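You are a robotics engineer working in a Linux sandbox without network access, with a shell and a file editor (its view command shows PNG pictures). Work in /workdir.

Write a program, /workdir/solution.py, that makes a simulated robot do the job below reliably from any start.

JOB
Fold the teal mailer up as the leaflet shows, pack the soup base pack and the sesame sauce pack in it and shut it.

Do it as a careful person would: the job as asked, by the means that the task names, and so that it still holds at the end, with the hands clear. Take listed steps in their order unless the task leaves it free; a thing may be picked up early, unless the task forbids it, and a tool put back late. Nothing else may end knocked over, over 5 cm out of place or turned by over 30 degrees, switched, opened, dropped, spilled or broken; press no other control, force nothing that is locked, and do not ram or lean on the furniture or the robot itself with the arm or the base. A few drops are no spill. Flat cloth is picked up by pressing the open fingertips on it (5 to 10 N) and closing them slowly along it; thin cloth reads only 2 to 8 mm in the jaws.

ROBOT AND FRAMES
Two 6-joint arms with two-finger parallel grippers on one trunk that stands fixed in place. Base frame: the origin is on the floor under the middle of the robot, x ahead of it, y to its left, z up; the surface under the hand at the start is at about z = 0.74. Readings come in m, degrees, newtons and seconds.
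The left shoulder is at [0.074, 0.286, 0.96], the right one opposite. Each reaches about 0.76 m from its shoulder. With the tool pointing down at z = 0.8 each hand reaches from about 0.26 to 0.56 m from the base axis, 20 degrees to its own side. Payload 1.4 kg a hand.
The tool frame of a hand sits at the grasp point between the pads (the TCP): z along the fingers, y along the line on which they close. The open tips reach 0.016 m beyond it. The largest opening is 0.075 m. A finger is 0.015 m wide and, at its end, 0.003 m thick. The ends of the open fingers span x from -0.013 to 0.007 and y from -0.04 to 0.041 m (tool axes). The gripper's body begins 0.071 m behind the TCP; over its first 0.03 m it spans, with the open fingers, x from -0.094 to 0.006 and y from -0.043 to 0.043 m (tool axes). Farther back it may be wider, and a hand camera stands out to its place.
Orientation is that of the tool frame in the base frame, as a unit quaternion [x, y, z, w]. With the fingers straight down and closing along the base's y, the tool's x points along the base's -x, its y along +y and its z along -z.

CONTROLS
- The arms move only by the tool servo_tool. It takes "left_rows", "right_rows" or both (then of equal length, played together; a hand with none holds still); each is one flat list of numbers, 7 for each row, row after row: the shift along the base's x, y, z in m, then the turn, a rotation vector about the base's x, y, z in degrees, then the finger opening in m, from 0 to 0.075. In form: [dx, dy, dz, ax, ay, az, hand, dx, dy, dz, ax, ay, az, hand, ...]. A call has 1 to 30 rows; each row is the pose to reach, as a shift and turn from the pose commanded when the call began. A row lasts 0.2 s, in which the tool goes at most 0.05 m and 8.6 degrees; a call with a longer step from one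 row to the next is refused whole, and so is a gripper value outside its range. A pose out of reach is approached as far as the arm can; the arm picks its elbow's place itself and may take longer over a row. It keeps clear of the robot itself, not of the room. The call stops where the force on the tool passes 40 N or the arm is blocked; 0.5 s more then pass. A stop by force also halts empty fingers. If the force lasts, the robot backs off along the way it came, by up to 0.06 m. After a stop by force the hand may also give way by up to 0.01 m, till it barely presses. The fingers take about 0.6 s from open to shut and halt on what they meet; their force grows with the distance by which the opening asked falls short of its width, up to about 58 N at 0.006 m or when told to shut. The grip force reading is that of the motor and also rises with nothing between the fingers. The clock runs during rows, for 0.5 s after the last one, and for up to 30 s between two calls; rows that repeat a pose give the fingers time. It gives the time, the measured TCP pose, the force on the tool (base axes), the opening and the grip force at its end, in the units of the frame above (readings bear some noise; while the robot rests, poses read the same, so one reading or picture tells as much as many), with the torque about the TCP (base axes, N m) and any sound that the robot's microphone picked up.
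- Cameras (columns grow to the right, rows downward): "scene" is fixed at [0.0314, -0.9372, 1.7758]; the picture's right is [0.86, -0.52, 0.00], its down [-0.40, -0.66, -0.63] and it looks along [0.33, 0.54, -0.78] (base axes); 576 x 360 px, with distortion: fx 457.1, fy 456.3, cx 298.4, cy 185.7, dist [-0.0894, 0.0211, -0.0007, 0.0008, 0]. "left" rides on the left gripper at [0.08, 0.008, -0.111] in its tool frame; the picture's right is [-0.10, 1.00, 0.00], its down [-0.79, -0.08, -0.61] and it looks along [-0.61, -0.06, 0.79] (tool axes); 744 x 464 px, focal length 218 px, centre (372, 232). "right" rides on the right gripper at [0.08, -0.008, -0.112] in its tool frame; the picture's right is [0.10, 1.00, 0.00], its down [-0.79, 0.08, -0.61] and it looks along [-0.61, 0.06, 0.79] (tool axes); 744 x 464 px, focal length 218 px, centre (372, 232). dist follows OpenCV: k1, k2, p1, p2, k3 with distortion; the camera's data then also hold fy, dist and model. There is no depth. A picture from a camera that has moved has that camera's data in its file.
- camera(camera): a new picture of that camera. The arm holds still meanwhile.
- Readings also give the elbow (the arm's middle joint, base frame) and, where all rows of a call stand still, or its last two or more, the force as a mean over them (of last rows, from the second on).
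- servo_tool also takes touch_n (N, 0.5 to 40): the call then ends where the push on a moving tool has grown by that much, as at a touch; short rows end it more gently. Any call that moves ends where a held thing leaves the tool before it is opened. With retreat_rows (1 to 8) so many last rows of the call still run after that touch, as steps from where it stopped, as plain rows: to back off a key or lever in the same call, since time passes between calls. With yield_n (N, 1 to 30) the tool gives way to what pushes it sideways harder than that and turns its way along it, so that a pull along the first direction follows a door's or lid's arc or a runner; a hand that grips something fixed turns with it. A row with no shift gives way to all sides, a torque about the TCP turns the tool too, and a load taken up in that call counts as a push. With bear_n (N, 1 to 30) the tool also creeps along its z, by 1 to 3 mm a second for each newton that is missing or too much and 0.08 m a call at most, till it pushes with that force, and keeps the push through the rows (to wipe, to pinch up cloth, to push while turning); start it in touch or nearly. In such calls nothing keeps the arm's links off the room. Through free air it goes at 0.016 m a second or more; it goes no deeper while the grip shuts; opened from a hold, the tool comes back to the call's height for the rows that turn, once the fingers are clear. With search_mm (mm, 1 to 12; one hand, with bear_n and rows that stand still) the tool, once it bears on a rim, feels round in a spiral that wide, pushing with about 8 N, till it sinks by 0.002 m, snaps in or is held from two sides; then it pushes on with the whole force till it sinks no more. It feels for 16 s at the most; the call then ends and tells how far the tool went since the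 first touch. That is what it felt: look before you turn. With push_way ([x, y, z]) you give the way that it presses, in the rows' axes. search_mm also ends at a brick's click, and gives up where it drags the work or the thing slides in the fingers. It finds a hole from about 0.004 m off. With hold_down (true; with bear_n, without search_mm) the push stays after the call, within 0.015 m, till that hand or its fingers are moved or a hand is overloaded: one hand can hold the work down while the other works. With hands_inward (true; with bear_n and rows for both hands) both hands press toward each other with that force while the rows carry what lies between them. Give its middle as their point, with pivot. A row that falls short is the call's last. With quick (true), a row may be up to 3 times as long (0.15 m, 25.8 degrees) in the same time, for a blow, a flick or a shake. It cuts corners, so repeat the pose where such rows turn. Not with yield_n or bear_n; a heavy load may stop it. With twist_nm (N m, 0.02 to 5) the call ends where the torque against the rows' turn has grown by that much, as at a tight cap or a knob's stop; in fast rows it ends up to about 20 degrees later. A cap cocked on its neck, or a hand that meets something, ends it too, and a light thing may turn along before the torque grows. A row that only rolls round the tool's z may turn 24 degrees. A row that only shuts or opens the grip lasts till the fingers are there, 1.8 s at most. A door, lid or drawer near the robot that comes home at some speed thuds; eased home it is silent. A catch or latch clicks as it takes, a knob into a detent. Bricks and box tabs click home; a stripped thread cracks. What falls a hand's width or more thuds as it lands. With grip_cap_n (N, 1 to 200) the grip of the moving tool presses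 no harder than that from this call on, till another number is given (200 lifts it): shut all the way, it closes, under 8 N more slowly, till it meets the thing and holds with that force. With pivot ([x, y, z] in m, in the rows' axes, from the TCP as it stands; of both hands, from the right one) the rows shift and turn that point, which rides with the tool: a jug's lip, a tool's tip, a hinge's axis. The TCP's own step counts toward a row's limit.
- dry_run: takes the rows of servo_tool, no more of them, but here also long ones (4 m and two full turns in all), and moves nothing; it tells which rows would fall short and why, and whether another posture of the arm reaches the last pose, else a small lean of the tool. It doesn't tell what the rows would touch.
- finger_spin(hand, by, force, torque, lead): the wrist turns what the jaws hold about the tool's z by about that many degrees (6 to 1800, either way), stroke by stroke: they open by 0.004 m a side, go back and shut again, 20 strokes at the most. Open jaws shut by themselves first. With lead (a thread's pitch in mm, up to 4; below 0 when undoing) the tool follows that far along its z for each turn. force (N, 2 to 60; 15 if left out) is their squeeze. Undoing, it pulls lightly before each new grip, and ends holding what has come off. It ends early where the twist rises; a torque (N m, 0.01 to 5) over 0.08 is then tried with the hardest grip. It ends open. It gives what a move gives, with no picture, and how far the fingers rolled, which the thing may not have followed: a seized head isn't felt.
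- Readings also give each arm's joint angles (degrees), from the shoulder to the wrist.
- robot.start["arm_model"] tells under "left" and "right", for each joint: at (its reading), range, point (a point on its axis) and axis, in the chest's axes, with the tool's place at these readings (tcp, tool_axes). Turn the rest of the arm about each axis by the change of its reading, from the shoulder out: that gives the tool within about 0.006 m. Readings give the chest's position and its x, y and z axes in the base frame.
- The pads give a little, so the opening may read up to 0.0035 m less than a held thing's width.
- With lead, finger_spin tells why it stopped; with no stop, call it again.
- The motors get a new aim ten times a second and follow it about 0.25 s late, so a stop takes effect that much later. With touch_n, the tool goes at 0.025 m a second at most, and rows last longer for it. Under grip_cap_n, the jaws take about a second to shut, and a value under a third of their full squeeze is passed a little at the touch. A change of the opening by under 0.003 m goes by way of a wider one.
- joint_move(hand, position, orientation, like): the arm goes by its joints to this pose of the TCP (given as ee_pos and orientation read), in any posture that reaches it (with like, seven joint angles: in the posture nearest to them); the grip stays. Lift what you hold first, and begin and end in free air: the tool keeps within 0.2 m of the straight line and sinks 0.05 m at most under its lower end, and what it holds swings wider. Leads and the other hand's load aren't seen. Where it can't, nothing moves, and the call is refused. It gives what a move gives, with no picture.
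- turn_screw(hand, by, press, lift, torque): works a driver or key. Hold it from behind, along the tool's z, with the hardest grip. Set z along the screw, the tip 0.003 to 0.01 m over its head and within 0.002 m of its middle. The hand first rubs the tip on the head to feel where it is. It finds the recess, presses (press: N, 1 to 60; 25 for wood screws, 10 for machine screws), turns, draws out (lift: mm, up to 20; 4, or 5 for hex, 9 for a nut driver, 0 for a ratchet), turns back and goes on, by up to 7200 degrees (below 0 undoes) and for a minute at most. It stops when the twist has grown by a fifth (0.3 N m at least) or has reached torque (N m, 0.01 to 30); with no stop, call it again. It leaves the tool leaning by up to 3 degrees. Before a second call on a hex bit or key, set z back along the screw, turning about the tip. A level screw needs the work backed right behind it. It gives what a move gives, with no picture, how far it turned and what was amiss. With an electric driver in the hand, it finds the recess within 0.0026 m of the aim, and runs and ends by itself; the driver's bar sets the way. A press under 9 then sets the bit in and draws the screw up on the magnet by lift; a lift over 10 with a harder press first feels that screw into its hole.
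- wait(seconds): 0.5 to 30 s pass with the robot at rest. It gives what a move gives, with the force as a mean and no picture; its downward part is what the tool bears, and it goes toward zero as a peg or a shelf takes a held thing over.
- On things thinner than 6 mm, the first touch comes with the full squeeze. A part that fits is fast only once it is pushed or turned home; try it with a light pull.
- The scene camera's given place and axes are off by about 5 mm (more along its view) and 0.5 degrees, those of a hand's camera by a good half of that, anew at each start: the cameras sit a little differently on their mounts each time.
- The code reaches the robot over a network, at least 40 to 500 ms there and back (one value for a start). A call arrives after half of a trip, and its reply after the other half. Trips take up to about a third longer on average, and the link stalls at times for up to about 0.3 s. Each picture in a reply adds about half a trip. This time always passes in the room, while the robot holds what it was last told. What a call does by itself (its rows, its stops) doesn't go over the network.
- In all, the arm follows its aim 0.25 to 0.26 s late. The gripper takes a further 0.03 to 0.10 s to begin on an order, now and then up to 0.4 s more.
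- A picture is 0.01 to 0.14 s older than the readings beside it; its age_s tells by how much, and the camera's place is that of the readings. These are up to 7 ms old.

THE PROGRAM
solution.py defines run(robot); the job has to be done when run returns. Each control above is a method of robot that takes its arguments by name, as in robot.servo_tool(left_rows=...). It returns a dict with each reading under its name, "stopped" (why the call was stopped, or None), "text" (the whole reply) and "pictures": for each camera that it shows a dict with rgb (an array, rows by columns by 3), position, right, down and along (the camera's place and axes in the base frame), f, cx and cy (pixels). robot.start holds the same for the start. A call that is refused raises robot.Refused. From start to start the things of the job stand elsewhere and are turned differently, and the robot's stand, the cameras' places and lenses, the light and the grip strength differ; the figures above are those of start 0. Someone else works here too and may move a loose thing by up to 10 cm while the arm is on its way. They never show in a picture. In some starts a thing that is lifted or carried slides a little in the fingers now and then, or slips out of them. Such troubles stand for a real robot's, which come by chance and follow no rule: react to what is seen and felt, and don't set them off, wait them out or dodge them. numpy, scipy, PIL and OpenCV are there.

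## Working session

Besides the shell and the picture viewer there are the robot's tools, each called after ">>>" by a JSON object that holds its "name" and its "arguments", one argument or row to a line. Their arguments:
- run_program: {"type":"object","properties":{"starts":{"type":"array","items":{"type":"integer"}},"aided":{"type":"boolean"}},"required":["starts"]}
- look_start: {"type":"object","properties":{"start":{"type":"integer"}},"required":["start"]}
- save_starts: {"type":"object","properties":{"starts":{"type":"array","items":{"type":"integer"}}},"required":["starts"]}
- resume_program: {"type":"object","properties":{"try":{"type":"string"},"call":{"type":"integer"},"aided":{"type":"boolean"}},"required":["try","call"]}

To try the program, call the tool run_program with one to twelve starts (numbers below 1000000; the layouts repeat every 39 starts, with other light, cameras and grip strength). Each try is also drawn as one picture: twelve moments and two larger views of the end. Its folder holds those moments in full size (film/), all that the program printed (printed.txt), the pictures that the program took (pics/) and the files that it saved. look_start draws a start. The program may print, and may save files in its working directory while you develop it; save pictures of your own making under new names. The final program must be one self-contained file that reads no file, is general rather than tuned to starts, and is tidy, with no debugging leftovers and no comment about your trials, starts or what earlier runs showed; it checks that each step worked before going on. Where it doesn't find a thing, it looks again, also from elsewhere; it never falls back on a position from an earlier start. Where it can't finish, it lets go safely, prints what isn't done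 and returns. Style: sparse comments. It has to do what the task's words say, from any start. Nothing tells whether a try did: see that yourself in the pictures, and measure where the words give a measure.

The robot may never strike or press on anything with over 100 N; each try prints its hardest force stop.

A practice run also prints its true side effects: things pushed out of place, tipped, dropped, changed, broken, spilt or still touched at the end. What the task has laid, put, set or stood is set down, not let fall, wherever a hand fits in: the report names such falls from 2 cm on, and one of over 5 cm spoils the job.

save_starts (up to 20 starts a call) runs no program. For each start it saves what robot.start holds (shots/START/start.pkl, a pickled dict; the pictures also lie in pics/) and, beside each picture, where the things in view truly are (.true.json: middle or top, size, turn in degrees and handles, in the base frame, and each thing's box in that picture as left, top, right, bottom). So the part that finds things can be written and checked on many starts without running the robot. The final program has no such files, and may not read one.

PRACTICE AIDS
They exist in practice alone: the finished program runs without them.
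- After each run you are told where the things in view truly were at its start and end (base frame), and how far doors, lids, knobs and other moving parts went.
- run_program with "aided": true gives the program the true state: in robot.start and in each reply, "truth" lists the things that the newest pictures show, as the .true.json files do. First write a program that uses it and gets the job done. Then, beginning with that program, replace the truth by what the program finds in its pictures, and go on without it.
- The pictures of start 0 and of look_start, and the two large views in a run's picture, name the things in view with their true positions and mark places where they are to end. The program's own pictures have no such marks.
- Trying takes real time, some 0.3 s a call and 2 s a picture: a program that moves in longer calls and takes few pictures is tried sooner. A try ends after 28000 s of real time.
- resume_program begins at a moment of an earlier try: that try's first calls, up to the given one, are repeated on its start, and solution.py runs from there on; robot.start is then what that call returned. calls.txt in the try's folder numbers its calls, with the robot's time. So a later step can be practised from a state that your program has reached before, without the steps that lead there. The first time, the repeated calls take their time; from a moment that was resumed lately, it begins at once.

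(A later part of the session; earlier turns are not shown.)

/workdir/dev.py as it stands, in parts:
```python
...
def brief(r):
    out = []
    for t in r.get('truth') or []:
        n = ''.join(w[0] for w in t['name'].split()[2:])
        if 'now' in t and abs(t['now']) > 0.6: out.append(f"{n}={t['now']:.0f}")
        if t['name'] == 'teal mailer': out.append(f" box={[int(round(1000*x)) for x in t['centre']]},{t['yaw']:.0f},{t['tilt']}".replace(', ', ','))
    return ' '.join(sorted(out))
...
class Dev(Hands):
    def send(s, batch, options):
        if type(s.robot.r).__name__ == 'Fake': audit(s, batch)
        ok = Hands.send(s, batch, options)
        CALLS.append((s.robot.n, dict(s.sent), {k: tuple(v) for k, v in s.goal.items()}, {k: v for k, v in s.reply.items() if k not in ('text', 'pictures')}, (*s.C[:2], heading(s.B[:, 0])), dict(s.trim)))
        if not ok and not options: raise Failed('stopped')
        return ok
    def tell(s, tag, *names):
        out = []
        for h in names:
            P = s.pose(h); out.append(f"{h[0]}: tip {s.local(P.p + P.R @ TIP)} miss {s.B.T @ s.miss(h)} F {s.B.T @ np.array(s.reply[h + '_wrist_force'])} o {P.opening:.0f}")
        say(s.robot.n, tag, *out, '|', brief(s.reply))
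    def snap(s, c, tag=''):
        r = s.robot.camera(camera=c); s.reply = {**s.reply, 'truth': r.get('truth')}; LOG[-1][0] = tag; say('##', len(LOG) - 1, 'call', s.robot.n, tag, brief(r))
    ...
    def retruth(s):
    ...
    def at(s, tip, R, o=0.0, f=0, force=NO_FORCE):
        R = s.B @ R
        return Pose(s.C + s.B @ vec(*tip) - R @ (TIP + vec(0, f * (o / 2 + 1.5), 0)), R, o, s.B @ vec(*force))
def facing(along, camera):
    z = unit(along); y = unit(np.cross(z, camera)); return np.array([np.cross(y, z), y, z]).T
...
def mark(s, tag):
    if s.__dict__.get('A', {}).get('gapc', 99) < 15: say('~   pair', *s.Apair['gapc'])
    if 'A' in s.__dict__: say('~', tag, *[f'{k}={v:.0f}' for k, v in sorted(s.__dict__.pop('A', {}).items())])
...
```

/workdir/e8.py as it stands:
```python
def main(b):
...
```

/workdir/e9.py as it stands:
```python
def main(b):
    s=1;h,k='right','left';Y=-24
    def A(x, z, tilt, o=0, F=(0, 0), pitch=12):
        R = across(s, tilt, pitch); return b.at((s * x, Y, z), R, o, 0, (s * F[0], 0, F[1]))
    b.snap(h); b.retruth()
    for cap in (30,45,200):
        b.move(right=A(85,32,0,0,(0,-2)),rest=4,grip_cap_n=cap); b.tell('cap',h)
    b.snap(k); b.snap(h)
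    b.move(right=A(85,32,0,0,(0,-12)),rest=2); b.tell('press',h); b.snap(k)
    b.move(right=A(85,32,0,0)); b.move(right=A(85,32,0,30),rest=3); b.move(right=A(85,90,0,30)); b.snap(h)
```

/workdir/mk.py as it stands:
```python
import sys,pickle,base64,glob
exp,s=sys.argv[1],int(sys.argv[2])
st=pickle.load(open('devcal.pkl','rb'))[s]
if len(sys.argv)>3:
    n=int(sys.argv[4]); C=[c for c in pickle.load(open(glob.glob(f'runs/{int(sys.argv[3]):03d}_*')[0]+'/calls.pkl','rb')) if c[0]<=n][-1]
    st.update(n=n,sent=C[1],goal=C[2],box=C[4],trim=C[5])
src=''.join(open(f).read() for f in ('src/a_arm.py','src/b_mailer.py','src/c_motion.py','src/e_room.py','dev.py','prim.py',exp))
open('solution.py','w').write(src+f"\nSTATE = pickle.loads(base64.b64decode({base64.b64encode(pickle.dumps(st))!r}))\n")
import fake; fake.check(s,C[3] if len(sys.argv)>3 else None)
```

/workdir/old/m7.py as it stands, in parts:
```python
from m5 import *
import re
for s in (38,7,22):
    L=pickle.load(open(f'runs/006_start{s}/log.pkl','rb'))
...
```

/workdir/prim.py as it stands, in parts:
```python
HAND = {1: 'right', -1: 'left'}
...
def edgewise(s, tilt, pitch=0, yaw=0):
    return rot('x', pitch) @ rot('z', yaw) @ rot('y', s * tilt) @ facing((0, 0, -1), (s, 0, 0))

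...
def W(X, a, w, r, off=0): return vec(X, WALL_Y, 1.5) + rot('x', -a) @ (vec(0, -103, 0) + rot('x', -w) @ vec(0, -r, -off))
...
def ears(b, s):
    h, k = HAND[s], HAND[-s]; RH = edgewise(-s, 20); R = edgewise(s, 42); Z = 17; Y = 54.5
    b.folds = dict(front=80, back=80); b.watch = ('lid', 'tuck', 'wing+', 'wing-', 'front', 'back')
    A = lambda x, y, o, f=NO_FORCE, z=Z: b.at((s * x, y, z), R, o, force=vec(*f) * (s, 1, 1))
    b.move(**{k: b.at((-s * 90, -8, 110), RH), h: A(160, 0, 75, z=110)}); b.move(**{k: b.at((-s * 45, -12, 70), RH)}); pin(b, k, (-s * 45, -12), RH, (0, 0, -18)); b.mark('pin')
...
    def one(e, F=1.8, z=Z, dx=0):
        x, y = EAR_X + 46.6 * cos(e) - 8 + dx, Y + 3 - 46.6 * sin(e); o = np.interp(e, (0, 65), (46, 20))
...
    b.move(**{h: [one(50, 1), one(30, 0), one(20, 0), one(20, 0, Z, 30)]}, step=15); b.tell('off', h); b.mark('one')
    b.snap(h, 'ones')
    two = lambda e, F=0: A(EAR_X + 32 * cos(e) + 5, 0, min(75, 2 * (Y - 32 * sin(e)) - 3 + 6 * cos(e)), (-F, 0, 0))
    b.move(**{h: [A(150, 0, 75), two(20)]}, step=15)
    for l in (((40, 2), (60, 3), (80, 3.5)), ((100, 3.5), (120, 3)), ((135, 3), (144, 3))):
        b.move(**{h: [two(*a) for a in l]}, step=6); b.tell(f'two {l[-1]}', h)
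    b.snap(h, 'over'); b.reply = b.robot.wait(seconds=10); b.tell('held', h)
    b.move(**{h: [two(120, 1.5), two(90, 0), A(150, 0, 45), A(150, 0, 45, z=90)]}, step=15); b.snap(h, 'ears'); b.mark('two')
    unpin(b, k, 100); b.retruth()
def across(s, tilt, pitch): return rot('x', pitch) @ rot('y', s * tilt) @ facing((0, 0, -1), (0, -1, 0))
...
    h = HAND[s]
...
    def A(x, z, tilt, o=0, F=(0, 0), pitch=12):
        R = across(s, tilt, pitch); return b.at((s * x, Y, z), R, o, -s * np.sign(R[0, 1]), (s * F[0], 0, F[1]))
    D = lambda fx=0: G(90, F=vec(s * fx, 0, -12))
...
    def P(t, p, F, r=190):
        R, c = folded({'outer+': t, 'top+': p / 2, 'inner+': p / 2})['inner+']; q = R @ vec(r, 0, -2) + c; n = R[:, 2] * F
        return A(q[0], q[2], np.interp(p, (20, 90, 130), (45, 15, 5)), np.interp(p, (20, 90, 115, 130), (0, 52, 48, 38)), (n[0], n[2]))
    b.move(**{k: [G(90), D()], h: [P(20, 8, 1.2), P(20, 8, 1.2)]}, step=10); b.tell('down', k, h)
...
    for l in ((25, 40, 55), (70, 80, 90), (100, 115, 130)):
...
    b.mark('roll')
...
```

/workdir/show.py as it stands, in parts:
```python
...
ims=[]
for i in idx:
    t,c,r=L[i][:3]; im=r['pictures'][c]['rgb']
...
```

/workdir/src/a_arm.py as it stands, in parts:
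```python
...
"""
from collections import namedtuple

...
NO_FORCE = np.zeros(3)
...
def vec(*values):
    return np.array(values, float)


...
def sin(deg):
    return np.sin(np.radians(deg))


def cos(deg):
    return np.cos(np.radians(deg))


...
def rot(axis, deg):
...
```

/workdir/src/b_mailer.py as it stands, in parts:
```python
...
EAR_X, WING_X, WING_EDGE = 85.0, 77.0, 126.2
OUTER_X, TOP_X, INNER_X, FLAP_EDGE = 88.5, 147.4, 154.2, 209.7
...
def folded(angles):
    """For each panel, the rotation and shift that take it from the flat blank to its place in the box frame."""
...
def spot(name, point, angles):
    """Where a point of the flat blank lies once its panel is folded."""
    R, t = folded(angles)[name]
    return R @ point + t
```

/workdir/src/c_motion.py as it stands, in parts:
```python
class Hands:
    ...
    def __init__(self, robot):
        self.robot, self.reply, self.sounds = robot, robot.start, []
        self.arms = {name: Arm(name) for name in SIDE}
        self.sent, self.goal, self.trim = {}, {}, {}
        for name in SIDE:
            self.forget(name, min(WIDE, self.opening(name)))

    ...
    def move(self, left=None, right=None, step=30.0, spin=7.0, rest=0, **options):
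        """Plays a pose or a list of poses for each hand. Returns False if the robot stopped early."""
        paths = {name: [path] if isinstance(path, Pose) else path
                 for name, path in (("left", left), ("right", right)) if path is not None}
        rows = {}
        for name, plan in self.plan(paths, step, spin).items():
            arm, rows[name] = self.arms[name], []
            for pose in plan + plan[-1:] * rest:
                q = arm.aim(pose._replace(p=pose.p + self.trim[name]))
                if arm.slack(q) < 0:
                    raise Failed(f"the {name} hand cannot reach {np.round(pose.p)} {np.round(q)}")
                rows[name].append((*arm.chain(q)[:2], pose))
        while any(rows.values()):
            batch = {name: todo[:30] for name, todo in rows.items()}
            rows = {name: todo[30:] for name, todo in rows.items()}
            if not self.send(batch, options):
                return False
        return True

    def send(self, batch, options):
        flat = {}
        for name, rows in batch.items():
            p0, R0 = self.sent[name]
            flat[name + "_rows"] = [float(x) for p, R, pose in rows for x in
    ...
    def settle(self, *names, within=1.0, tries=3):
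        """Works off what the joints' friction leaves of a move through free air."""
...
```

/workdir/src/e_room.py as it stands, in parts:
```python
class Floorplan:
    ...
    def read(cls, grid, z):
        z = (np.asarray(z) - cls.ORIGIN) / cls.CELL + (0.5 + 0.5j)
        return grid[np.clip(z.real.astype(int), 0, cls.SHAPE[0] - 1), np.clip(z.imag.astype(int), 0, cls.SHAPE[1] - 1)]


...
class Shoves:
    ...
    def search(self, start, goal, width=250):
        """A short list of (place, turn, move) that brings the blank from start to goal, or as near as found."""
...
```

View /workdir/v/a.png

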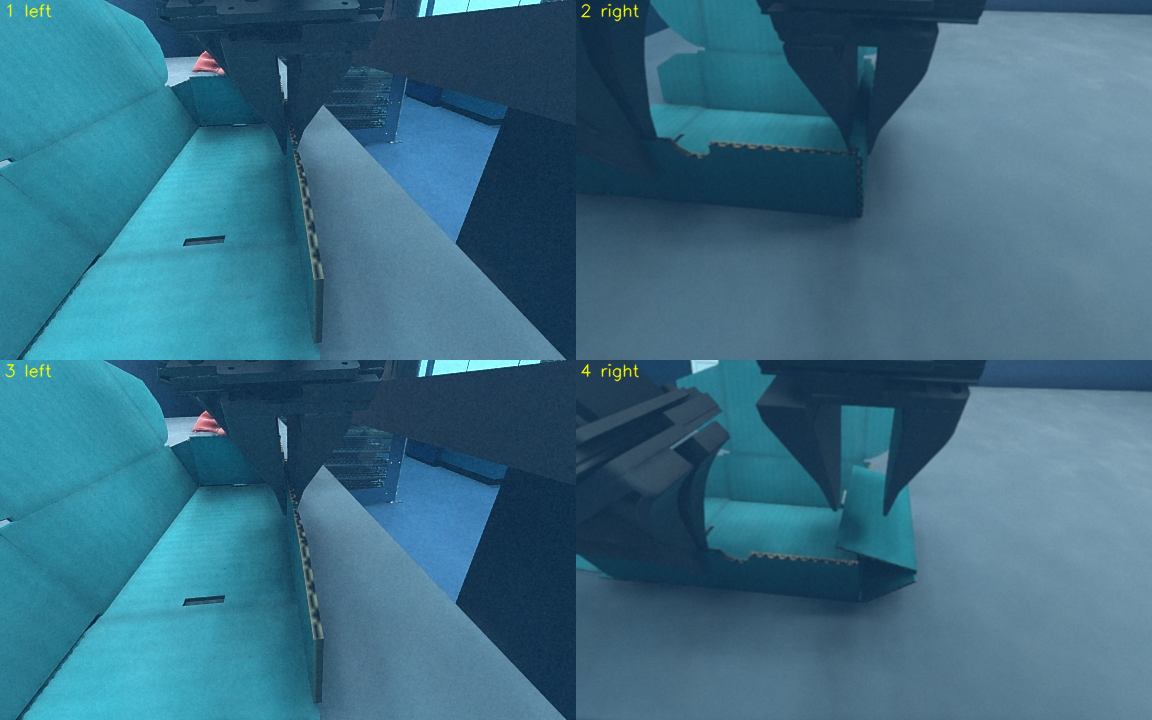

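```bash
cd /workdir && python3 - <<'E'
s=open('prim.py').read()
i=s.index("    for t in (1, -1):\n        def one"); j=s.index("    b.snap(h, 'ones')")
s=s[:i]+'''    def rear(e, F=1.8, z=13, dx=0):
        return b.at((s * (EAR_X + 35 * cos(e) + 3 * sin(e) + dx), Y + 9 * cos(e) - 35 * sin(e), z), across(s, 56, 0), 0, force=(-s * F * sin(e), -F * cos(e), 0))
    b.move(**{h: [rear(-25, 0, 70, 45)]}); b.move(**{h: [rear(-25, 0, dx=35), rear(-25, 0)]}, step=15); b.tell('by', h)
    b.move(**{h: [rear(0, 0)] + [rear(e) for e in (15, 30, 45, 60, 75)]}, step=8); b.tell('one', h)
    b.move(**{h: [rear(55, 1), rear(40, 0), rear(40, 0, 20, 50)]}, step=15); b.tell('off', h); b.mark('rear')
    def one(e, F=1.8, z=Z, dx=0):
        x, y = EAR_X + 46.6 * cos(e) - 8 + dx, Y + 3 - 46.6 * sin(e); o = np.interp(e, (0, 65), (46, 20))
        return b.at((s * x, -y, z), R, o, -np.sign(R[1, 1]), (-s * F * sin(e), F * cos(e), 0))
    b.move(**{h: [one(-15, 0, Z + 20, 50)]}); b.move(**{h: [one(-15, 0, Z, 30), one(-15, 0)]}, step=15); b.tell('by', h)
    b.move(**{h: [one(0, 0)] + [one(e) for e in (15, 30, 45, 60, 66)]}, step=8); b.tell('one', h)
    b.move(**{h: [one(50, 1), one(30, 0), one(20, 0), one(20, 0, Z, 30)]}, step=15); b.tell('off', h); b.mark('one')
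'''+s[j:]
s=s.replace("seconds=25 if s > 0 else 2","seconds=10")
i=s.index("def side(b, s):")
s=s[:i]+'''def nudge(b, s):
    h = HAND[s]
    G = lambda a, x=55, off=7: b.at(spot('back', vec(s * x, 232, -off), {'back': a}), facing((-s, .3, -.35), (0, -1, 0)), 0)
    b.move(**{h: [G(80, 200), G(60, 150, 15), G(60, 55, 15)]}); b.move(**{h: [G(70), G(80), G(93)]}, step=15); b.tell('nudged', h)
    b.move(**{h: [G(85), G(72)]}, step=6); b.move(**{h: [G(72, 170), G(85, 220)]}); b.snap(HAND[-s], 'nudged'); b.mark('nudge')
def side(b, s, first=True):
    h, k = HAND[s], HAND[-s]; X = -35 * s; Y = -26; m = '+-'[s < 0]
    b.folds = dict(front=90, back=83); b.watch = ('lid', 'tuck', 'wing+', 'wing-', 'back')
    def G(w, r=28, o=0, up=0, F=NO_FORCE):
        T = rot('y', -s * up); c = vec(-s * OUTER_X, 0, 0); return b.at(c + T @ (W(X, 0, w, r) - c), T @ edgewise(-s, 28, 90 - w), o, force=F)
    def A(x, z, tilt, o=0, F=(0, 0), pitch=12):
        R = across(s, tilt, pitch); return b.at((s * x, Y, z), R, o, -s * np.sign(R[0, 1]), (s * F[0], 0, F[1]))
    D = lambda fx=0: G(90, F=vec(s * fx, 0, -12))
    b.move(**{k: [G(80, 130, 40), G(80, 80, 40)], h: A(245, 100, 45)}); b.move(**{k: G(80, 28, 30)}, step=12); b.settle(k); b.move(**{k: G(80)}, rest=4); b.tell('pinched', k)
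    if first: b.move(**{k: G(90, F=vec(0, 0, -4))}); nudge(b, s)
    b.move(**{h: A(245, 60, 45)}); b.move(**{k: G(88, up=7, F=vec(0, 0, -1)), h: A(235, 8, 45)}, step=15); b.snap(h, 'lifted'); b.mark('lift')
    b.move(**{h: A(192, 8, 45)}, step=15)
    def P(t, p, F, r=190):
        R, c = folded({'outer+': t, 'top+': p / 2, 'inner+': p / 2})['inner+']; q = R @ vec(r, 0, -2) + c; n = R[:, 2] * F
        return A(q[0], q[2], np.interp(p, (20, 90, 130), (45, 15, 5)), np.interp(p, (20, 90, 115, 130), (0, 52, 48, 38)), (n[0], n[2]))
    b.move(**{k: [G(90), D()], h: [P(20, 8, 1.2), P(20, 8, 1.2)]}, step=10); b.tell('down', k, h)
    b.move(**{h: [P(t, 12, 1.5) for t in range(30, 91, 10)]}, step=12); b.snap(k, 'up'); b.retruth(); b.mark('up')
    for l in ((25, 40, 55), (70, 80, 90), (100, 115, 130)):
        b.move(**{h: [P(90, p, 3.5) for p in l]}, step=6); b.tell(f'roll {l[-1]}', h)
    b.mark('roll')
    b.move(**{h: [A(66, 30, 3, 24, (0, -2)), A(78, 26, 0, 11, (0, -1))]}, step=3, rest=3); b.tell('shut', h)
    b.move(**{h: A(83.5, 26, 0, 0, (0, -1))}, rest=3); b.snap(k, 'shut'); b.mark('shut')
    b.move(**{h: A(68, 26, 0, 30)}, rest=3); b.move(**{h: A(68, 90, 0, 30)}); b.snap(h, 'off')
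    b.move(**{k: [G(90), G(90, o=30)], h: A(150, 120, 20)}, rest=2); b.move(**{k: G(90, 120, 30)}); b.snap(k, 'free'); b.retruth()
'''
open('prim.py','w').write(s)
open('e8.py','w').write('''def main(b):
    b.snap('right'); b.retruth(); ears(b,1); ears(b,-1); side(b,1)
''')
E
python3 mk.py e8.py 38 45 141
```

```text
~ pin force [  0.   0. -18.]
~ pin gap=124 gapc=110 lbody=75 lcam=77 loff=-71 lslack=27 lx=272 rbody=163 rcam=124 roff=-3 rslack=32 rx=279
~ rear gap=111 gapc=100 r:wing+=14 rbody=18 rcam=53 roff=-7 rslack=30 rx=272
~ one gap=54 gapc=68 rbody=28 rcam=31 roff=-18 rslack=30 rx=268
~ two gap=26 gapc=36 r:back=13 r:front=13 r:lid=12 r:wing+=8 rbody=70 rcam=31 roff=-14 rslack=35 rx=299
~ pin force [  0.   0. -18.]
~ pin gap=102 gapc=94 lbody=75 lcam=77 loff=-64 lslack=43 lx=275 r:tuck=13 rbody=75 rcam=77 roff=-50 rslack=40 rx=285
~ rear gap=111 gapc=98 l:wing-=14 lbody=18 lcam=53 loff=-9 lslack=33 lx=286
~ one gap=54 gapc=65 lbody=28 lcam=31 loff=-19 lslack=34 lx=277
~ two gap=26 gapc=26 l:back=13 l:front=13 l:lid=12 l:wing-=8 lbody=70 lcam=31 loff=-21 lslack=45 lx=308
~ nudge gap=75 gapc=87 lbody=85 lcam=77 loff=-19 lslack=48 lx=241 r:tuck=-1 rbody=75 rcam=77 roff=-45 rslack=16 rx=218
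~ lift gap=217 gapc=216 lbody=94 lcam=68 loff=-16 lslack=51 lx=258 rbody=27 rcam=44 roff=-3 rslack=20 rx=196
~ up gap=70 gapc=82 lbody=94 lcam=71 loff=-56 lslack=53 lx=244 rbody=27 rcam=44 roff=-5 rslack=40 rx=197
~ roll gap=19 gapc=54 r:lid=12 r:wing+=10 rbody=110 rcam=129 roff=-20 rslack=45 rx=206
~ shut gap=21 gapc=46 r:lid=10 r:tuck=12 r:wing+=10 rbody=99 rcam=117 roff=-17 rslack=56 rx=207
fake ok
```

>>> {"name": "resume_program", "arguments": {
  "try": "045_start38",
  "call": 141,
  "aided": true
}}

```text
start 38: the program ran to its end; ended at 432 s after 66 calls; force stops 0; side effects: kit box front is still touched; kit box right side is still touched; kit box right inner is still touched; picture: runs/049_start38/film.png
truly, at the start (base frame, m): teal mailer middle [0.376, -0.141, 0.741], turned -92.0 degrees; soup base pack middle [0.367, 0.159, 0.748], turned 19.0 degrees; teal mailer inside top [0.38, -0.141, 0.743], turned -92.0 degrees; sesame sauce pack middle [0.517, 0.159, 0.748], turned 48.0 degrees; teal mailer right front ear middle [0.292, -0.245, 0.741], turned to -0.0 degrees (shut 90.0, open 0.0); teal mailer right outer wall middle [0.371, -0.259, 0.741], turned to -0.0 degrees (shut 90.0, open 0.0); teal mailer front wall middle [0.295, -0.137, 0.741], turned to 0.0 degrees (shut 90.0, open 0.0); teal mailer right wall top middle [0.37, -0.291, 0.741], turned to -0.0 degrees (shut 90.0, open 0.0); teal mailer right inner wall middle [0.368, -0.323, 0.741], turned to -0.0 degrees (shut 90.0, open 0.0); teal mailer right back ear middle [0.451, -0.251, 0.741], turned to 0.0 degrees (shut 90.0, open 0.0); teal mailer back wall middle [0.457, -0.144, 0.741], turned to -0.0 degrees (shut 90.0, open 0.0); teal mailer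 left front ear middle [0.301, -0.03, 0.741], turned to -0.0 degrees (shut 90.0, open 0.0); teal mailer left outer wall middle [0.381, -0.023, 0.741], turned to -0.0 degrees (shut 90.0, open 0.0); teal mailer right lid wing middle [0.532, -0.246, 0.741], turned to 0.0 degrees (shut 90.0, open 0.0); teal mailer left back ear middle [0.46, -0.036, 0.741], turned to 0.0 degrees (shut 90.0, open 0.0); teal mailer lid middle [0.536, -0.147, 0.741], turned to -0.0 degrees (shut 90.0, open 0.0)
truly, at the end (base frame, m): teal mailer middle [0.373, -0.041, 0.742], turned -94.0 degrees; soup base pack middle [0.299, 0.255, 0.748], turned 0.0 degrees; teal mailer inside top [0.377, -0.041, 0.743], turned -94.0 degrees; sesame sauce pack middle [0.492, 0.253, 0.748], turned -1.0 degrees; teal mailer right front ear middle [0.339, -0.124, 0.77], turned to 89.4 degrees (shut 90.0, open 0.0); teal mailer right inner wall middle [0.368, -0.113, 0.778], turned to 102.0 degrees (shut 90.0, open 0.0); teal mailer right wall top middle [0.368, -0.127, 0.803], turned to 56.0 degrees (shut 90.0, open 0.0); teal mailer right outer wall middle [0.367, -0.13, 0.772], turned to 89.0 degrees (shut 90.0, open 0.0); teal mailer front wall middle [0.322, -0.038, 0.771], turned to 89.8 degrees (shut 90.0, open 0.0); teal mailer left front ear middle [0.35, 0.048, 0.77], turned to 84.9 degrees (shut 90.0, open 0.0); teal mailer right back ear middle [0.403, -0.129, 0.774], turned to 89.1 degrees (shut 90.0, open 0.0); teal mailer left back ear middle [0.415, 0.044, 0.774], turned to 83.4 degrees (shut 90.0, open 0.0); teal mailer left outer wall middle [0.381, 0.077, 0.742], turned to 0.9 degrees (shut 90.0, open 0.0); teal mailer back wall middle [0.431, -0.045, 0.771], turned to 77.4 degrees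 (shut 90.0, open 0.0); teal mailer right lid wing middle [0.441, -0.144, 0.849], turned to 0.2 degrees (shut 90.0, open 0.0); teal mailer left wall top middle [0.383, 0.109, 0.742], turned to -0.1 degrees (shut 90.0, open 0.0)
truly, parts that move: teal mailer right front ear turns from 90 (shut) to 0 (open) degrees: -0 at the start, -1.1 to 144.2 on the way, 89.4 at the end; teal mailer right outer wall turns from 90 (shut) to 0 (open) degrees: -0 at the start, -0 to 90.4 on the way, 89 at the end; teal mailer front wall turns from 90 (shut) to 0 (open) degrees: 0 at the start, 0 to 90 on the way, 89.8 at the end; teal mailer right wall top turns from 90 (shut) to 0 (open) degrees: -0 at the start, -0 to 80.8 on the way, 56 at the end; teal mailer right inner wall turns from 90 (shut) to 0 (open) degrees: -0 at the start, -0 to 102.5 on the way, 102 at the end; teal mailer right back ear turns from 90 (shut) to 0 (open) degrees: 0 at the start, 0 to 143.2 on the way, 89.1 at the end; teal mailer back wall turns from 90 (shut) to 0 (open) degrees: -0 at the start, -0 to 90.3 on the way, 77.4 at the end; teal mailer left front ear turns from 90 (shut) to 0 (open) degrees: -0 at the start, -1.1 to 143 on the way, 84.9 at the end
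```

```bash
cd /workdir && ./ll 6 8 9 10 11 12 | sed 's/ lfe=-1//; s/ rfe=-1//; s/ l=-1//'
```

```text
## 0 call 142 box=[369,-42,741],-93,0 bw=76 fw=82 l=1 tf=1
box [369.2 -41.8] -92.7
~ pin force [0. 0. -18.]
148 by r: tip [117.4 80.5 9.7] miss [2. 3. -3.3] F [0.4 2.2 0.2] o 0 | box=[369,-42,741],-93,0 bw=76 fw=82 l=1
149 one r: tip [97.8 23.4 11.1] miss [0.9 0.4 -1.9] F [1.7 2. -1.7] o 0 | box=[369,-42,741],-93,0 bw=71 fw=82 rbe=66
150 off r: tip [164. 42.9 19.5] miss [0.3 4. -0.5] F [1.6 2.4 -1.2] o 0 | box=[369,-42,741],-93,0 bw=61 fw=82 rbe=31
152 by r: tip [124.5 -43.1 16.4] miss [2.5 2. -0.6] F [0.7 0.9 0.2] o 46 | box=[369,-42,741],-93,0 bw=61 fw=82 l=1 rbe=31
153 one r: tip [94. 5.8 19.3] miss [-2. 9.2 2.3] F [1.4 1. 0.3] o 20 | box=[369,-42,741],-93,0 bw=61 fw=84 rbe=31 rfe=88
154 off r: tip [152.7 -19.5 14.3] miss [1.9 1.6 -2.7] F [-2. 1.7 -2.6] o 38 | box=[369,-42,741],-93,0 bw=61 fw=83 l=1 rbe=31 rfe=43
## 1 call 155 ones box=[369,-42,741],-93,0 bw=61 fw=83 rbe=31 rfe=43
157 two (80, 3.5) r: tip [92.3 1.5 19.7] miss [-3.3 1.5 2.7] F [2.9 -0.1 0.1] o 44 | box=[371,-40,741],-91,0 bw=67 fw=82 rbe=87 rfe=88
158 two (120, 3) r: tip [70.5 5.7 19.9] miss [-3.5 5.7 2.9] F [1.9 -0.7 0.1] o 47 | box=[371,-40,741],-91,0 bw=67 fw=78 rbe=123 rfe=123
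159 two (144, 3) r: tip [58.7 4.7 21. ] miss [-5.4 4.7 4. ] F [1.3 -0.8 0.7] o 63 | box=[371,-40,741],-91,0 bw=64 fw=76 rbe=143 rfe=144
## 2 call 160 over box=[371,-40,741],-91,0 bw=64 fw=76 rbe=143 rfe=144
161 held r: tip [58.7 4.7 21. ] miss [-5.4 4.7 4. ] F [1.7 -0.4 1.3] o 63 | box=[371,-40,741],-91,0 bw=64 fw=76 rbe=143 rfe=144
## 3 call 163 ears box=[371,-40,741],-91,0 bw=65 fw=76 rbe=85 rfe=86
box [370.6 -40.6] -91.5
~ pin force [0. 0. -18.]
170 by l: tip [-114.6 79.9 12.1] miss [0.8 2.4 -0.9] F [-0.6 1.4 0.4] o 0 | box=[371,-40,741],-91,0 bw=65 fw=76 rbe=85 rfe=86
171 one l: tip [-96. 24. 11.6] miss [1. 1. -1.4] F [-1. 1.6 -2.1] o 0 | box=[371,-40,741],-91,0 bw=72 fw=76 lbe=68 rbe=85 rfe=86
172 off l: tip [-162.7 40.7 21.4] miss [1.1 1.8 1.4] F [0.3 -0.2 0. ] o 0 | box=[371,-40,741],-91,0 bw=63 fw=76 lbe=32 rbe=85 rfe=86
174 by l: tip [-122. -44.6 18.4] miss [-0. 0.4 1.4] F [-0.9 -1.5 1.1] o 46 | box=[371,-40,741],-91,0 bw=63 fw=76 lbe=32 rbe=85 rfe=86
175 one l: tip [-88.8 7.6 24.3] miss [7.2 11.1 7.3] F [1.2 3.3 -1.6] o 20 | box=[371,-40,741],-92,0 bw=63 fw=84 lbe=32 lfe=43 rbe=85 rfe=86
176 off l: tip [-148.8 -19.4 18.3] miss [1.9 1.7 1.3] F [1.2 1.9 -1.1] o 38 | box=[371,-40,741],-92,0 bw=63 fw=79 lbe=32 lfe=32 rbe=85 rfe=86
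## 4 call 177 ones box=[371,-40,741],-92,0 bw=63 fw=79 lbe=32 lfe=32 rbe=85 rfe=86
179 two (80, 3.5) l: tip [-88.4 3.4 21.2] miss [7.2 3.4 4.2] F [-3. -1.1 -0.2] o 44 | box=[373,-42,741],-93,0 bw=65 fw=75 lbe=92 lfe=93 rbe=85 rfe=86
180 two (120, 3) l: tip [-65.9 4.4 23.3] miss [8.1 4.4 6.3] F [-3.7 -0.6 0.5] o 48 | box=[373,-42,741],-93,0 bw=65 fw=74 lbe=126 lfe=127 rbe=85 rfe=86
181 two (144, 3) l: tip [-56.5 4.3 24.9] miss [7.6 4.3 7.9] F [-2.7 -1. 0.1] o 64 | box=[373,-42,741],-93,0 bw=63 fw=73 lbe=140 lfe=143 rbe=85 rfe=86
## 5 call 182 over box=[373,-42,741],-93,0 bw=63 fw=73 lbe=140 lfe=143 rbe=85 rfe=86
183 held l: tip [-56.5 4.3 24.9] miss [7.6 4.3 7.9] F [-1.8 -1.3 0.5] o 64 | box=[373,-42,741],-93,0 bw=63 fw=73 lbe=141 lfe=143 rbe=85 rfe=86
## 6 call 185 ears box=[373,-42,741],-93,0 bw=64 fw=74 lbe=84 lfe=85 rbe=85 rfe=86
box [373.3 -42.1] -93.1
190 pinched l: tip [-34.8 -56.3 29.5] miss [0.2 0. 0.4] F [-0.3 0.6 0.5] o 2 | box=[373,-42,742],-94,0 bw=65 fw=80 lbe=83 lfe=85 rbe=85 rfe=86
193 nudged r: tip [57.1 54.7 179.8] miss [2.1 4.2 -2.4] F [-0.2 2.2 -0.8] o 0 | box=[372,-41,742],-94,0 bw=90 fw=90 l=1 lbe=83 lfe=85 rbe=85 rfe=86 tf=1
## 7 call 196 nudged box=[372,-41,741],-94,0 bw=78 fw=90 l=1 lbe=83 lfe=85 rbe=85 rfe=86
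## 8 call 199 lifted box=[372,-40,752],-94,7 bw=78 fw=88 l=1 lbe=83 lfe=85 low=7 rfe=86
201 down l: tip [-33.5 -50.5 31. ] miss [1.5 1. 1.5] F [-2.3 -2.3 14.3] o 2 r: tip [185.1 -23.1 35.2] miss [0.7 2.7 -1.8] F [0.6 -0.2 -1.1] o 0 | box=[373,-40,742],-94,0 bw=77 fw=90 l=1 lbe=83 lfe=85 low=1 rbe=85 rfe=86 riw=8 row=19 rwt=9
## 9 call 203 up box=[373,-40,742],-94,0 bw=77 fw=90 lbe=83 lfe=85 low=1 rbe=89 rfe=89 riw=6 row=87 rwt=7
box [373.4 -40. ] -93.6
204 roll 55 r: tip [67.3 -23.7 84.5] miss [-3.3 0.8 1.7] F [0.6 1.6 1.5] o 26 | box=[373,-40,741],-94,0 bw=77 fw=90 l=1 lbe=83 lfe=85 low=1 rbe=90 rfe=90 riw=13 row=90 rwt=37
205 roll 90 r: tip [75.6 -22.8 59.9] miss [1.2 1.7 -1.8] F [0.4 -1.3 1.2] o 52 | box=[373,-40,741],-94,0 bw=77 fw=90 lbe=83 lfe=85 low=1 rbe=88 rfe=89 riw=12 row=84 rwt=81
206 roll 130 r: tip [77.9 -22.4 39.4] miss [4.8 3.3 -1.8] F [0.5 -0.2 2.2] o 38 | box=[373,-40,741],-94,0 bw=77 fw=90 lbe=83 lfe=85 low=1 rbe=89 rfe=89 riw=74 row=88 rwt=65
 !! 207 ['stopped in row 10 (right hand): the held thing left the tool; the commanded pose is now the measured one']
EXC
stoppedTraceback (most recent call last):
  File "/workdir/show.py", line 8, in <module>
    t,c,r=L[i][:3]; im=r['pictures'][c]['rgb']
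          ~^^^
IndexError: list index out of range
```

View /workdir/v/a.png

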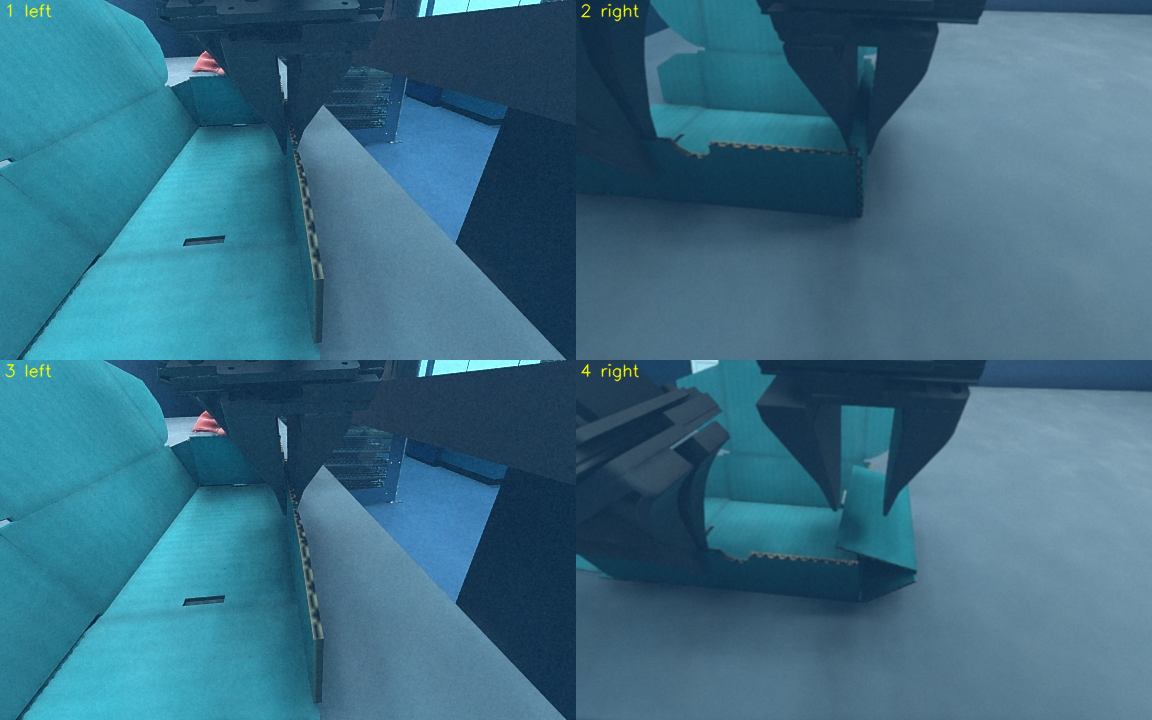

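```bash
cd /workdir && python3 - <<'E'
s=open('src/c_motion.py').read()
i=s.index("        while any(rows.values()):"); j=s.index("    def send(")
s=s[:i]+'''        while any(rows.values()):
            if not self.send({name: todo[:30] for name, todo in rows.items()}, options):
                gave_way = re.search(r"row (\\d+).*held thing left", self.reply["text"])
                if not gave_way or self.carrying:
                    return False
                rest_of = {name: [row[2] for row in todo[int(gave_way[1]) - 1:]] for name, todo in rows.items()}
                return self.move(**rest_of, step=step, spin=spin, **options)
            rows = {name: todo[30:] for name, todo in rows.items()}
        return True

'''+s[j:]
s=s.replace("self.robot, self.reply, self.sounds = robot, robot.start, []","self.robot, self.reply, self.carrying = robot, robot.start, False")
open('src/c_motion.py','w').write(s)
s=open('src/a_arm.py').read().replace("from collections import namedtuple","import re\nfrom collections import namedtuple"); open('src/a_arm.py','w').write(s)
s=open('dev.py').read()
s=s.replace("if not ok and not options: raise","if not ok and not options and 'held thing' not in s.reply['text']: raise").replace("abs(t['now']) > 0.6","abs(t['now']) > 1.6")
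open('dev.py','w').write(s)
s=open('show.py').read().replace("for i in idx:","for i in [i for i in idx if i<len(L)] or [len(L)-1]:"); open('show.py','w').write(s)
s=open('prim.py').read()
i=s.index("def side(b, s, first=True):")
s=s[:i]+'''def side(b, s, first=True):
    h, k = HAND[s], HAND[-s]; X = -35 * s; Y = -26; m = '+-'[s < 0]
    b.folds = dict(front=90, back=91); b.watch = ('lid', 'tuck', 'wing+', 'wing-', 'back')
    def G(w, r=28, o=0, up=0, F=NO_FORCE):
        T = rot('y', -s * up); c = vec(-s * OUTER_X, 0, 0); return b.at(c + T @ (W(X, 0, w, r) - c), T @ edgewise(-s, 28, 90 - w), o, force=F)
    def A(x, z, tilt, o=0, F=(0, 0), pitch=12):
        R = across(s, tilt, pitch); return b.at((s * x, Y, z), R, o, -s * np.sign(R[0, 1]), (s * F[0], 0, F[1]))
    D = lambda fx=0: G(90, F=vec(s * fx, 0, -12))
    b.move(**{k: [G(80, 130, 40), G(80, 80, 40)], h: A(245, 100, 45)}); b.move(**{k: G(80, 28, 30)}, step=12); b.settle(k); b.move(**{k: G(80)}, rest=4)
    b.move(**{h: A(245, 60, 45)}); b.move(**{k: G(88, up=7, F=vec(0, 0, -1)), h: A(235, 8, 45)}, step=15); b.mark('lift')
    b.move(**{h: A(192, 8, 45)}, step=15)
    def P(t, p, F, r=190):
        R, c = folded({'outer+': t, 'top+': p / 2, 'inner+': p / 2})['inner+']; q = R @ vec(r, 0, -2) + c; n = R[:, 2] * F
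        return A(q[0], q[2], np.interp(p, (20, 90, 130), (45, 15, 5)), np.interp(p, (20, 90, 115, 130), (0, 52, 48, 38)), (n[0], n[2]), np.interp(t, (30, 90), (12, 20)))
    b.move(**{k: [G(90), D()], h: [P(20, 8, 1.2), P(20, 8, 1.2)]}, step=10)
    b.move(**{h: [P(t, 12, 1.5) for t in range(30, 91, 10)]}, step=12); b.snap(k, 'up'); b.retruth(); b.mark('up')
    b.move(**{h: [P(90, p, 3.5) for p in (25, 40, 55, 70, 80)]}, step=6); b.tell('roll', h); b.mark('roll')
    L = lambda a, x=55, off=7: b.at(spot('back', vec(-s * x, 232, -off), {'back': a}), facing((s, .3, -.35), (0, -1, 0)), 0)
    if first:
        b.move(**{k: [G(93), G(93, o=30)]}, rest=2); b.move(**{k: G(93, 110, 30)}); b.tell('let go', h)
        b.move(**{k: [L(115, 160), L(100, 200), L(55, 160, 15), L(55, 55, 15)]}); b.mark('round'); b.move(**{k: [L(70), L(80), L(92)]}, step=15); b.snap(k, 'propped')
    b.move(**{h: [P(90, p, 3.5) for p in (90, 100)]}, step=6); b.tell('roll', h)
    b.move(**{h: [P(90, p, 3.5) for p in (115, 130)]}, step=6); b.tell('roll', h); b.mark('roll')
    b.move(**{h: [A(66, 30, 3, 24, (0, -2), 20), A(78, 26, 0, 11, (0, -1), 20)]}, step=3, rest=3); b.tell('shut', h)
    b.move(**{h: A(83.5, 26, 0, 0, (0, -1), 20)}, rest=3); b.snap(k, 'shut'); b.mark('shut')
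    b.move(**{h: A(68, 26, 0, 30, pitch=20)}, rest=3); b.move(**{h: A(68, 90, 0, 30, pitch=20)}); b.snap(h, 'off')
    if first: b.move(**{k: [L(75), L(75, 170), L(100, 220)]})
    else: b.move(**{k: [G(90), G(90, o=30)], h: A(150, 120, 20)}, rest=2); b.move(**{k: G(90, 120, 30)})
    b.snap(k, 'free'); b.retruth()
'''
open('prim.py','w').write(s)
open('e9.py','w').write('''def main(b):
    b.snap('left'); b.retruth(); side(b,1)
''')
E
sed -n 185,187p runs/049_start38/calls.txt; python3 mk.py e9.py 38 49 186
```

```text
185 390.0 s camera
186 393.3 s servo_tool
187 396.9 s servo_tool
~ lift gap=108 gapc=108 lbody=85 lcam=68 loff=-5 lslack=49 lx=245 r:tuck=-0 rbody=27 rcam=44 roff=-3 rslack=39 rx=197
~ up gap=70 gapc=81 lbody=94 lcam=71 loff=-56 lslack=54 lx=248 rbody=27 rcam=44 roff=-5 rslack=39 rx=198
~ roll gap=34 gapc=60 r:lid=7 r:tuck=5 r:wing+=9 rbody=120 rcam=122 roff=-12 rslack=39 rx=203
~ round gap=34 gapc=29 l:tuck=9 lbody=92 lcam=79 loff=-46 lslack=19 lx=253
~ roll gap=93 gapc=87 l:tuck=-1 lbody=128 lcam=146 loff=-0 lslack=32 lx=512 r:lid=6 r:tuck=6 r:wing+=3 rbody=107 rcam=110 roff=-23 rslack=45 rx=195
~ shut gap=84 gapc=74 r:lid=7 r:tuck=12 r:wing+=6 rbody=96 rcam=98 roff=-20 rslack=49 rx=196
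fake ok
```

```bash
cd /workdir && sed -i 's/X = -35 \* s; Y = -26;/X = -35 * s; Y = -31;/' prim.py && python3 mk.py e9.py 38 49 186 | tail -3
```

```text
~ roll gap=94 gapc=88 l:tuck=-1 lbody=128 lcam=146 loff=-0 lslack=32 lx=512 r:lid=11 r:tuck=11 r:wing+=8 rbody=107 rcam=110 roff=-23 rslack=44 rx=190
~ shut gap=86 gapc=76 r:lid=12 r:wing+=11 rbody=96 rcam=98 roff=-20 rslack=48 rx=191
fake ok
```

>>> {"name": "resume_program", "arguments": {
  "try": "049_start38",
  "call": 186,
  "aided": true
}}

```text
start 38: the program ran to its end; ended at 440 s after 27 calls; force stops 0; side effects: kit box front is still touched; kit box right side is still touched; kit box right inner is still touched; picture: runs/050_start38/film.png
truly, at the start (base frame, m): teal mailer middle [0.376, -0.141, 0.741], turned -92.0 degrees; soup base pack middle [0.367, 0.159, 0.748], turned 19.0 degrees; teal mailer inside top [0.38, -0.141, 0.743], turned -92.0 degrees; sesame sauce pack middle [0.517, 0.159, 0.748], turned 48.0 degrees; teal mailer right front ear middle [0.292, -0.245, 0.741], turned to -0.0 degrees (shut 90.0, open 0.0); teal mailer right outer wall middle [0.371, -0.259, 0.741], turned to -0.0 degrees (shut 90.0, open 0.0); teal mailer front wall middle [0.295, -0.137, 0.741], turned to 0.0 degrees (shut 90.0, open 0.0); teal mailer right wall top middle [0.37, -0.291, 0.741], turned to -0.0 degrees (shut 90.0, open 0.0); teal mailer right inner wall middle [0.368, -0.323, 0.741], turned to -0.0 degrees (shut 90.0, open 0.0); teal mailer right back ear middle [0.451, -0.251, 0.741], turned to 0.0 degrees (shut 90.0, open 0.0); teal mailer back wall middle [0.457, -0.144, 0.741], turned to -0.0 degrees (shut 90.0, open 0.0); teal mailer left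 front ear middle [0.301, -0.03, 0.741], turned to -0.0 degrees (shut 90.0, open 0.0); teal mailer left outer wall middle [0.381, -0.023, 0.741], turned to -0.0 degrees (shut 90.0, open 0.0); teal mailer right lid wing middle [0.532, -0.246, 0.741], turned to 0.0 degrees (shut 90.0, open 0.0); teal mailer left back ear middle [0.46, -0.036, 0.741], turned to 0.0 degrees (shut 90.0, open 0.0); teal mailer lid middle [0.536, -0.147, 0.741], turned to -0.0 degrees (shut 90.0, open 0.0)
truly, at the end (base frame, m): teal mailer middle [0.357, -0.05, 0.777], turned -88.0 degrees; soup base pack middle [0.299, 0.255, 0.748], turned 0.0 degrees; teal mailer inside top [0.362, -0.05, 0.777], turned -88.0 degrees; sesame sauce pack middle [0.492, 0.253, 0.748], turned -1.0 degrees; teal mailer right front ear middle [0.339, -0.131, 0.826], turned to 89.0 degrees (shut 90.0, open 0.0); teal mailer right inner wall middle [0.371, -0.112, 0.822], turned to 70.3 degrees (shut 90.0, open 0.0); teal mailer right wall top middle [0.379, -0.129, 0.845], turned to 75.8 degrees (shut 90.0, open 0.0); teal mailer right outer wall middle [0.37, -0.135, 0.817], turned to 87.3 degrees (shut 90.0, open 0.0); teal mailer right back ear middle [0.4, -0.131, 0.807], turned to 89.0 degrees (shut 90.0, open 0.0); teal mailer front wall middle [0.314, -0.046, 0.821], turned to 84.3 degrees (shut 90.0, open 0.0); teal mailer right lid wing middle [0.452, -0.133, 0.875], turned to 0.1 degrees (shut 90.0, open 0.0); teal mailer back wall middle [0.418, -0.046, 0.789], turned to 84.3 degrees (shut 90.0, open 0.0); teal mailer lid middle [0.448, -0.035, 0.862], turned to 1.1 degrees (shut 90.0, open 0.0); teal mailer left lid wing middle [0.443, 0.062, 0.85], turned to 0.4 degrees (shut 90.0, open 0.0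); teal mailer left front ear middle [0.332, 0.04, 0.804], turned to 84.6 degrees (shut 90.0, open 0.0); teal mailer left back ear middle [0.393, 0.041, 0.785], turned to 83.1 degrees (shut 90.0, open 0.0)
truly, parts that move: teal mailer right front ear turns from 90 (shut) to 0 (open) degrees: -0 at the start, -1.1 to 144.2 on the way, 89 at the end; teal mailer right outer wall turns from 90 (shut) to 0 (open) degrees: -0 at the start, -0 to 89.9 on the way, 87.3 at the end; teal mailer front wall turns from 90 (shut) to 0 (open) degrees: 0 at the start, 0 to 89.6 on the way, 84.3 at the end; teal mailer right wall top turns from 90 (shut) to 0 (open) degrees: -0 at the start, -0 to 81.1 on the way, 75.8 at the end; teal mailer right inner wall turns from 90 (shut) to 0 (open) degrees: -0 at the start, -0 to 86.2 on the way, 70.3 at the end; teal mailer right back ear turns from 90 (shut) to 0 (open) degrees: 0 at the start, 0 to 143.2 on the way, 89 at the end; teal mailer back wall turns from 90 (shut) to 0 (open) degrees: -0 at the start, -0 to 91.4 on the way, 84.3 at the end; teal mailer left front ear turns from 90 (shut) to 0 (open) degrees: -0 at the start, -1.1 to 143 on the way, 84.6 at the end
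```

```bash
cd /workdir && ./ll 2 3 4 5
```

```text
## 0 call 187 box=[373,-42,741],-93,0 bw=64 fw=74 lbe=84 lfe=85 rbe=85 rfe=86
box [373.3 -42.1] -93.1
## 1 call 197 up box=[375,-39,742],-93,0 bw=65 fw=90 lbe=83 lfe=85 rbe=88 rfe=89 riw=6 row=87 rwt=7
box [374.6 -39. ] -93.4
198 roll r: tip [68.4 -27.9 70.1] miss [-3.5 0.5 2.2] F [-1.4 2.1 2.4] o 44 | box=[375,-39,741],-93,0 bw=65 fw=90 lbe=83 lfe=85 rbe=92 rfe=90 riw=14 row=90 rwt=60
200 let go r: tip [68.9 -26.9 69.9] miss [-3. 1.4 2. ] F [0.9 -2.2 2.9] o 44 | box=[376,-38,741],-94,0 bw=65 fw=85 lbe=83 lfe=85 rbe=89 rfe=89 riw=13 row=88 rwt=62
## 2 call 203 propped box=[376,-38,741],-94,0 bw=91 fw=85 l=2 lbe=83 lfe=85 rbe=89 rfe=89 riw=12 row=88
204 roll r: tip [73.9 -28.3 56.5] miss [0.4 0.8 -0.1] F [-0.2 2. 3.9] o 51 | box=[374,-40,741],-93,0 bw=90 fw=84 l=2 lbe=83 lfe=85 rbe=89 rfe=92 riw=15 row=80
205 roll r: tip [85.3 -32.8 36.2] miss [12.2 -2.4 -5. ] F [0.3 -0.6 2.6] o 38 | box=[370,-51,742],-91,0 bw=88 fw=85 lbe=83 lfe=85 rbe=89 rfe=89 riw=56 row=87
206 shut r: tip [79.6 -28.6 29.5] miss [-5.4 2.4 3.5] F [1.8 -1.8 4.6] o 16 | box=[376,-36,742],-92,0 bw=90 fw=85 l=2 lbe=83 lfe=85 rbe=89 rfe=89 riw=83 row=89
## 3 call 208 shut box=[376,-36,742],-92,0 bw=91 fw=85 l=2 lbe=83 rbe=89 rfe=89 riw=86 row=90 rwt=81
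## 4 call 211 off box=[368,-52,781],-89,12 bw=91 fw=84 l=2 lbe=83 rbe=89 rfe=89 riw=71 row=87 rwt=76
## 5 call 213 free box=[357,-50,777],-88,19 bw=84 fw=84 lbe=83 lfe=85 rbe=89 rfe=89 riw=70 row=87 rwt=76
box [357.7 -49.9] -88.6
```

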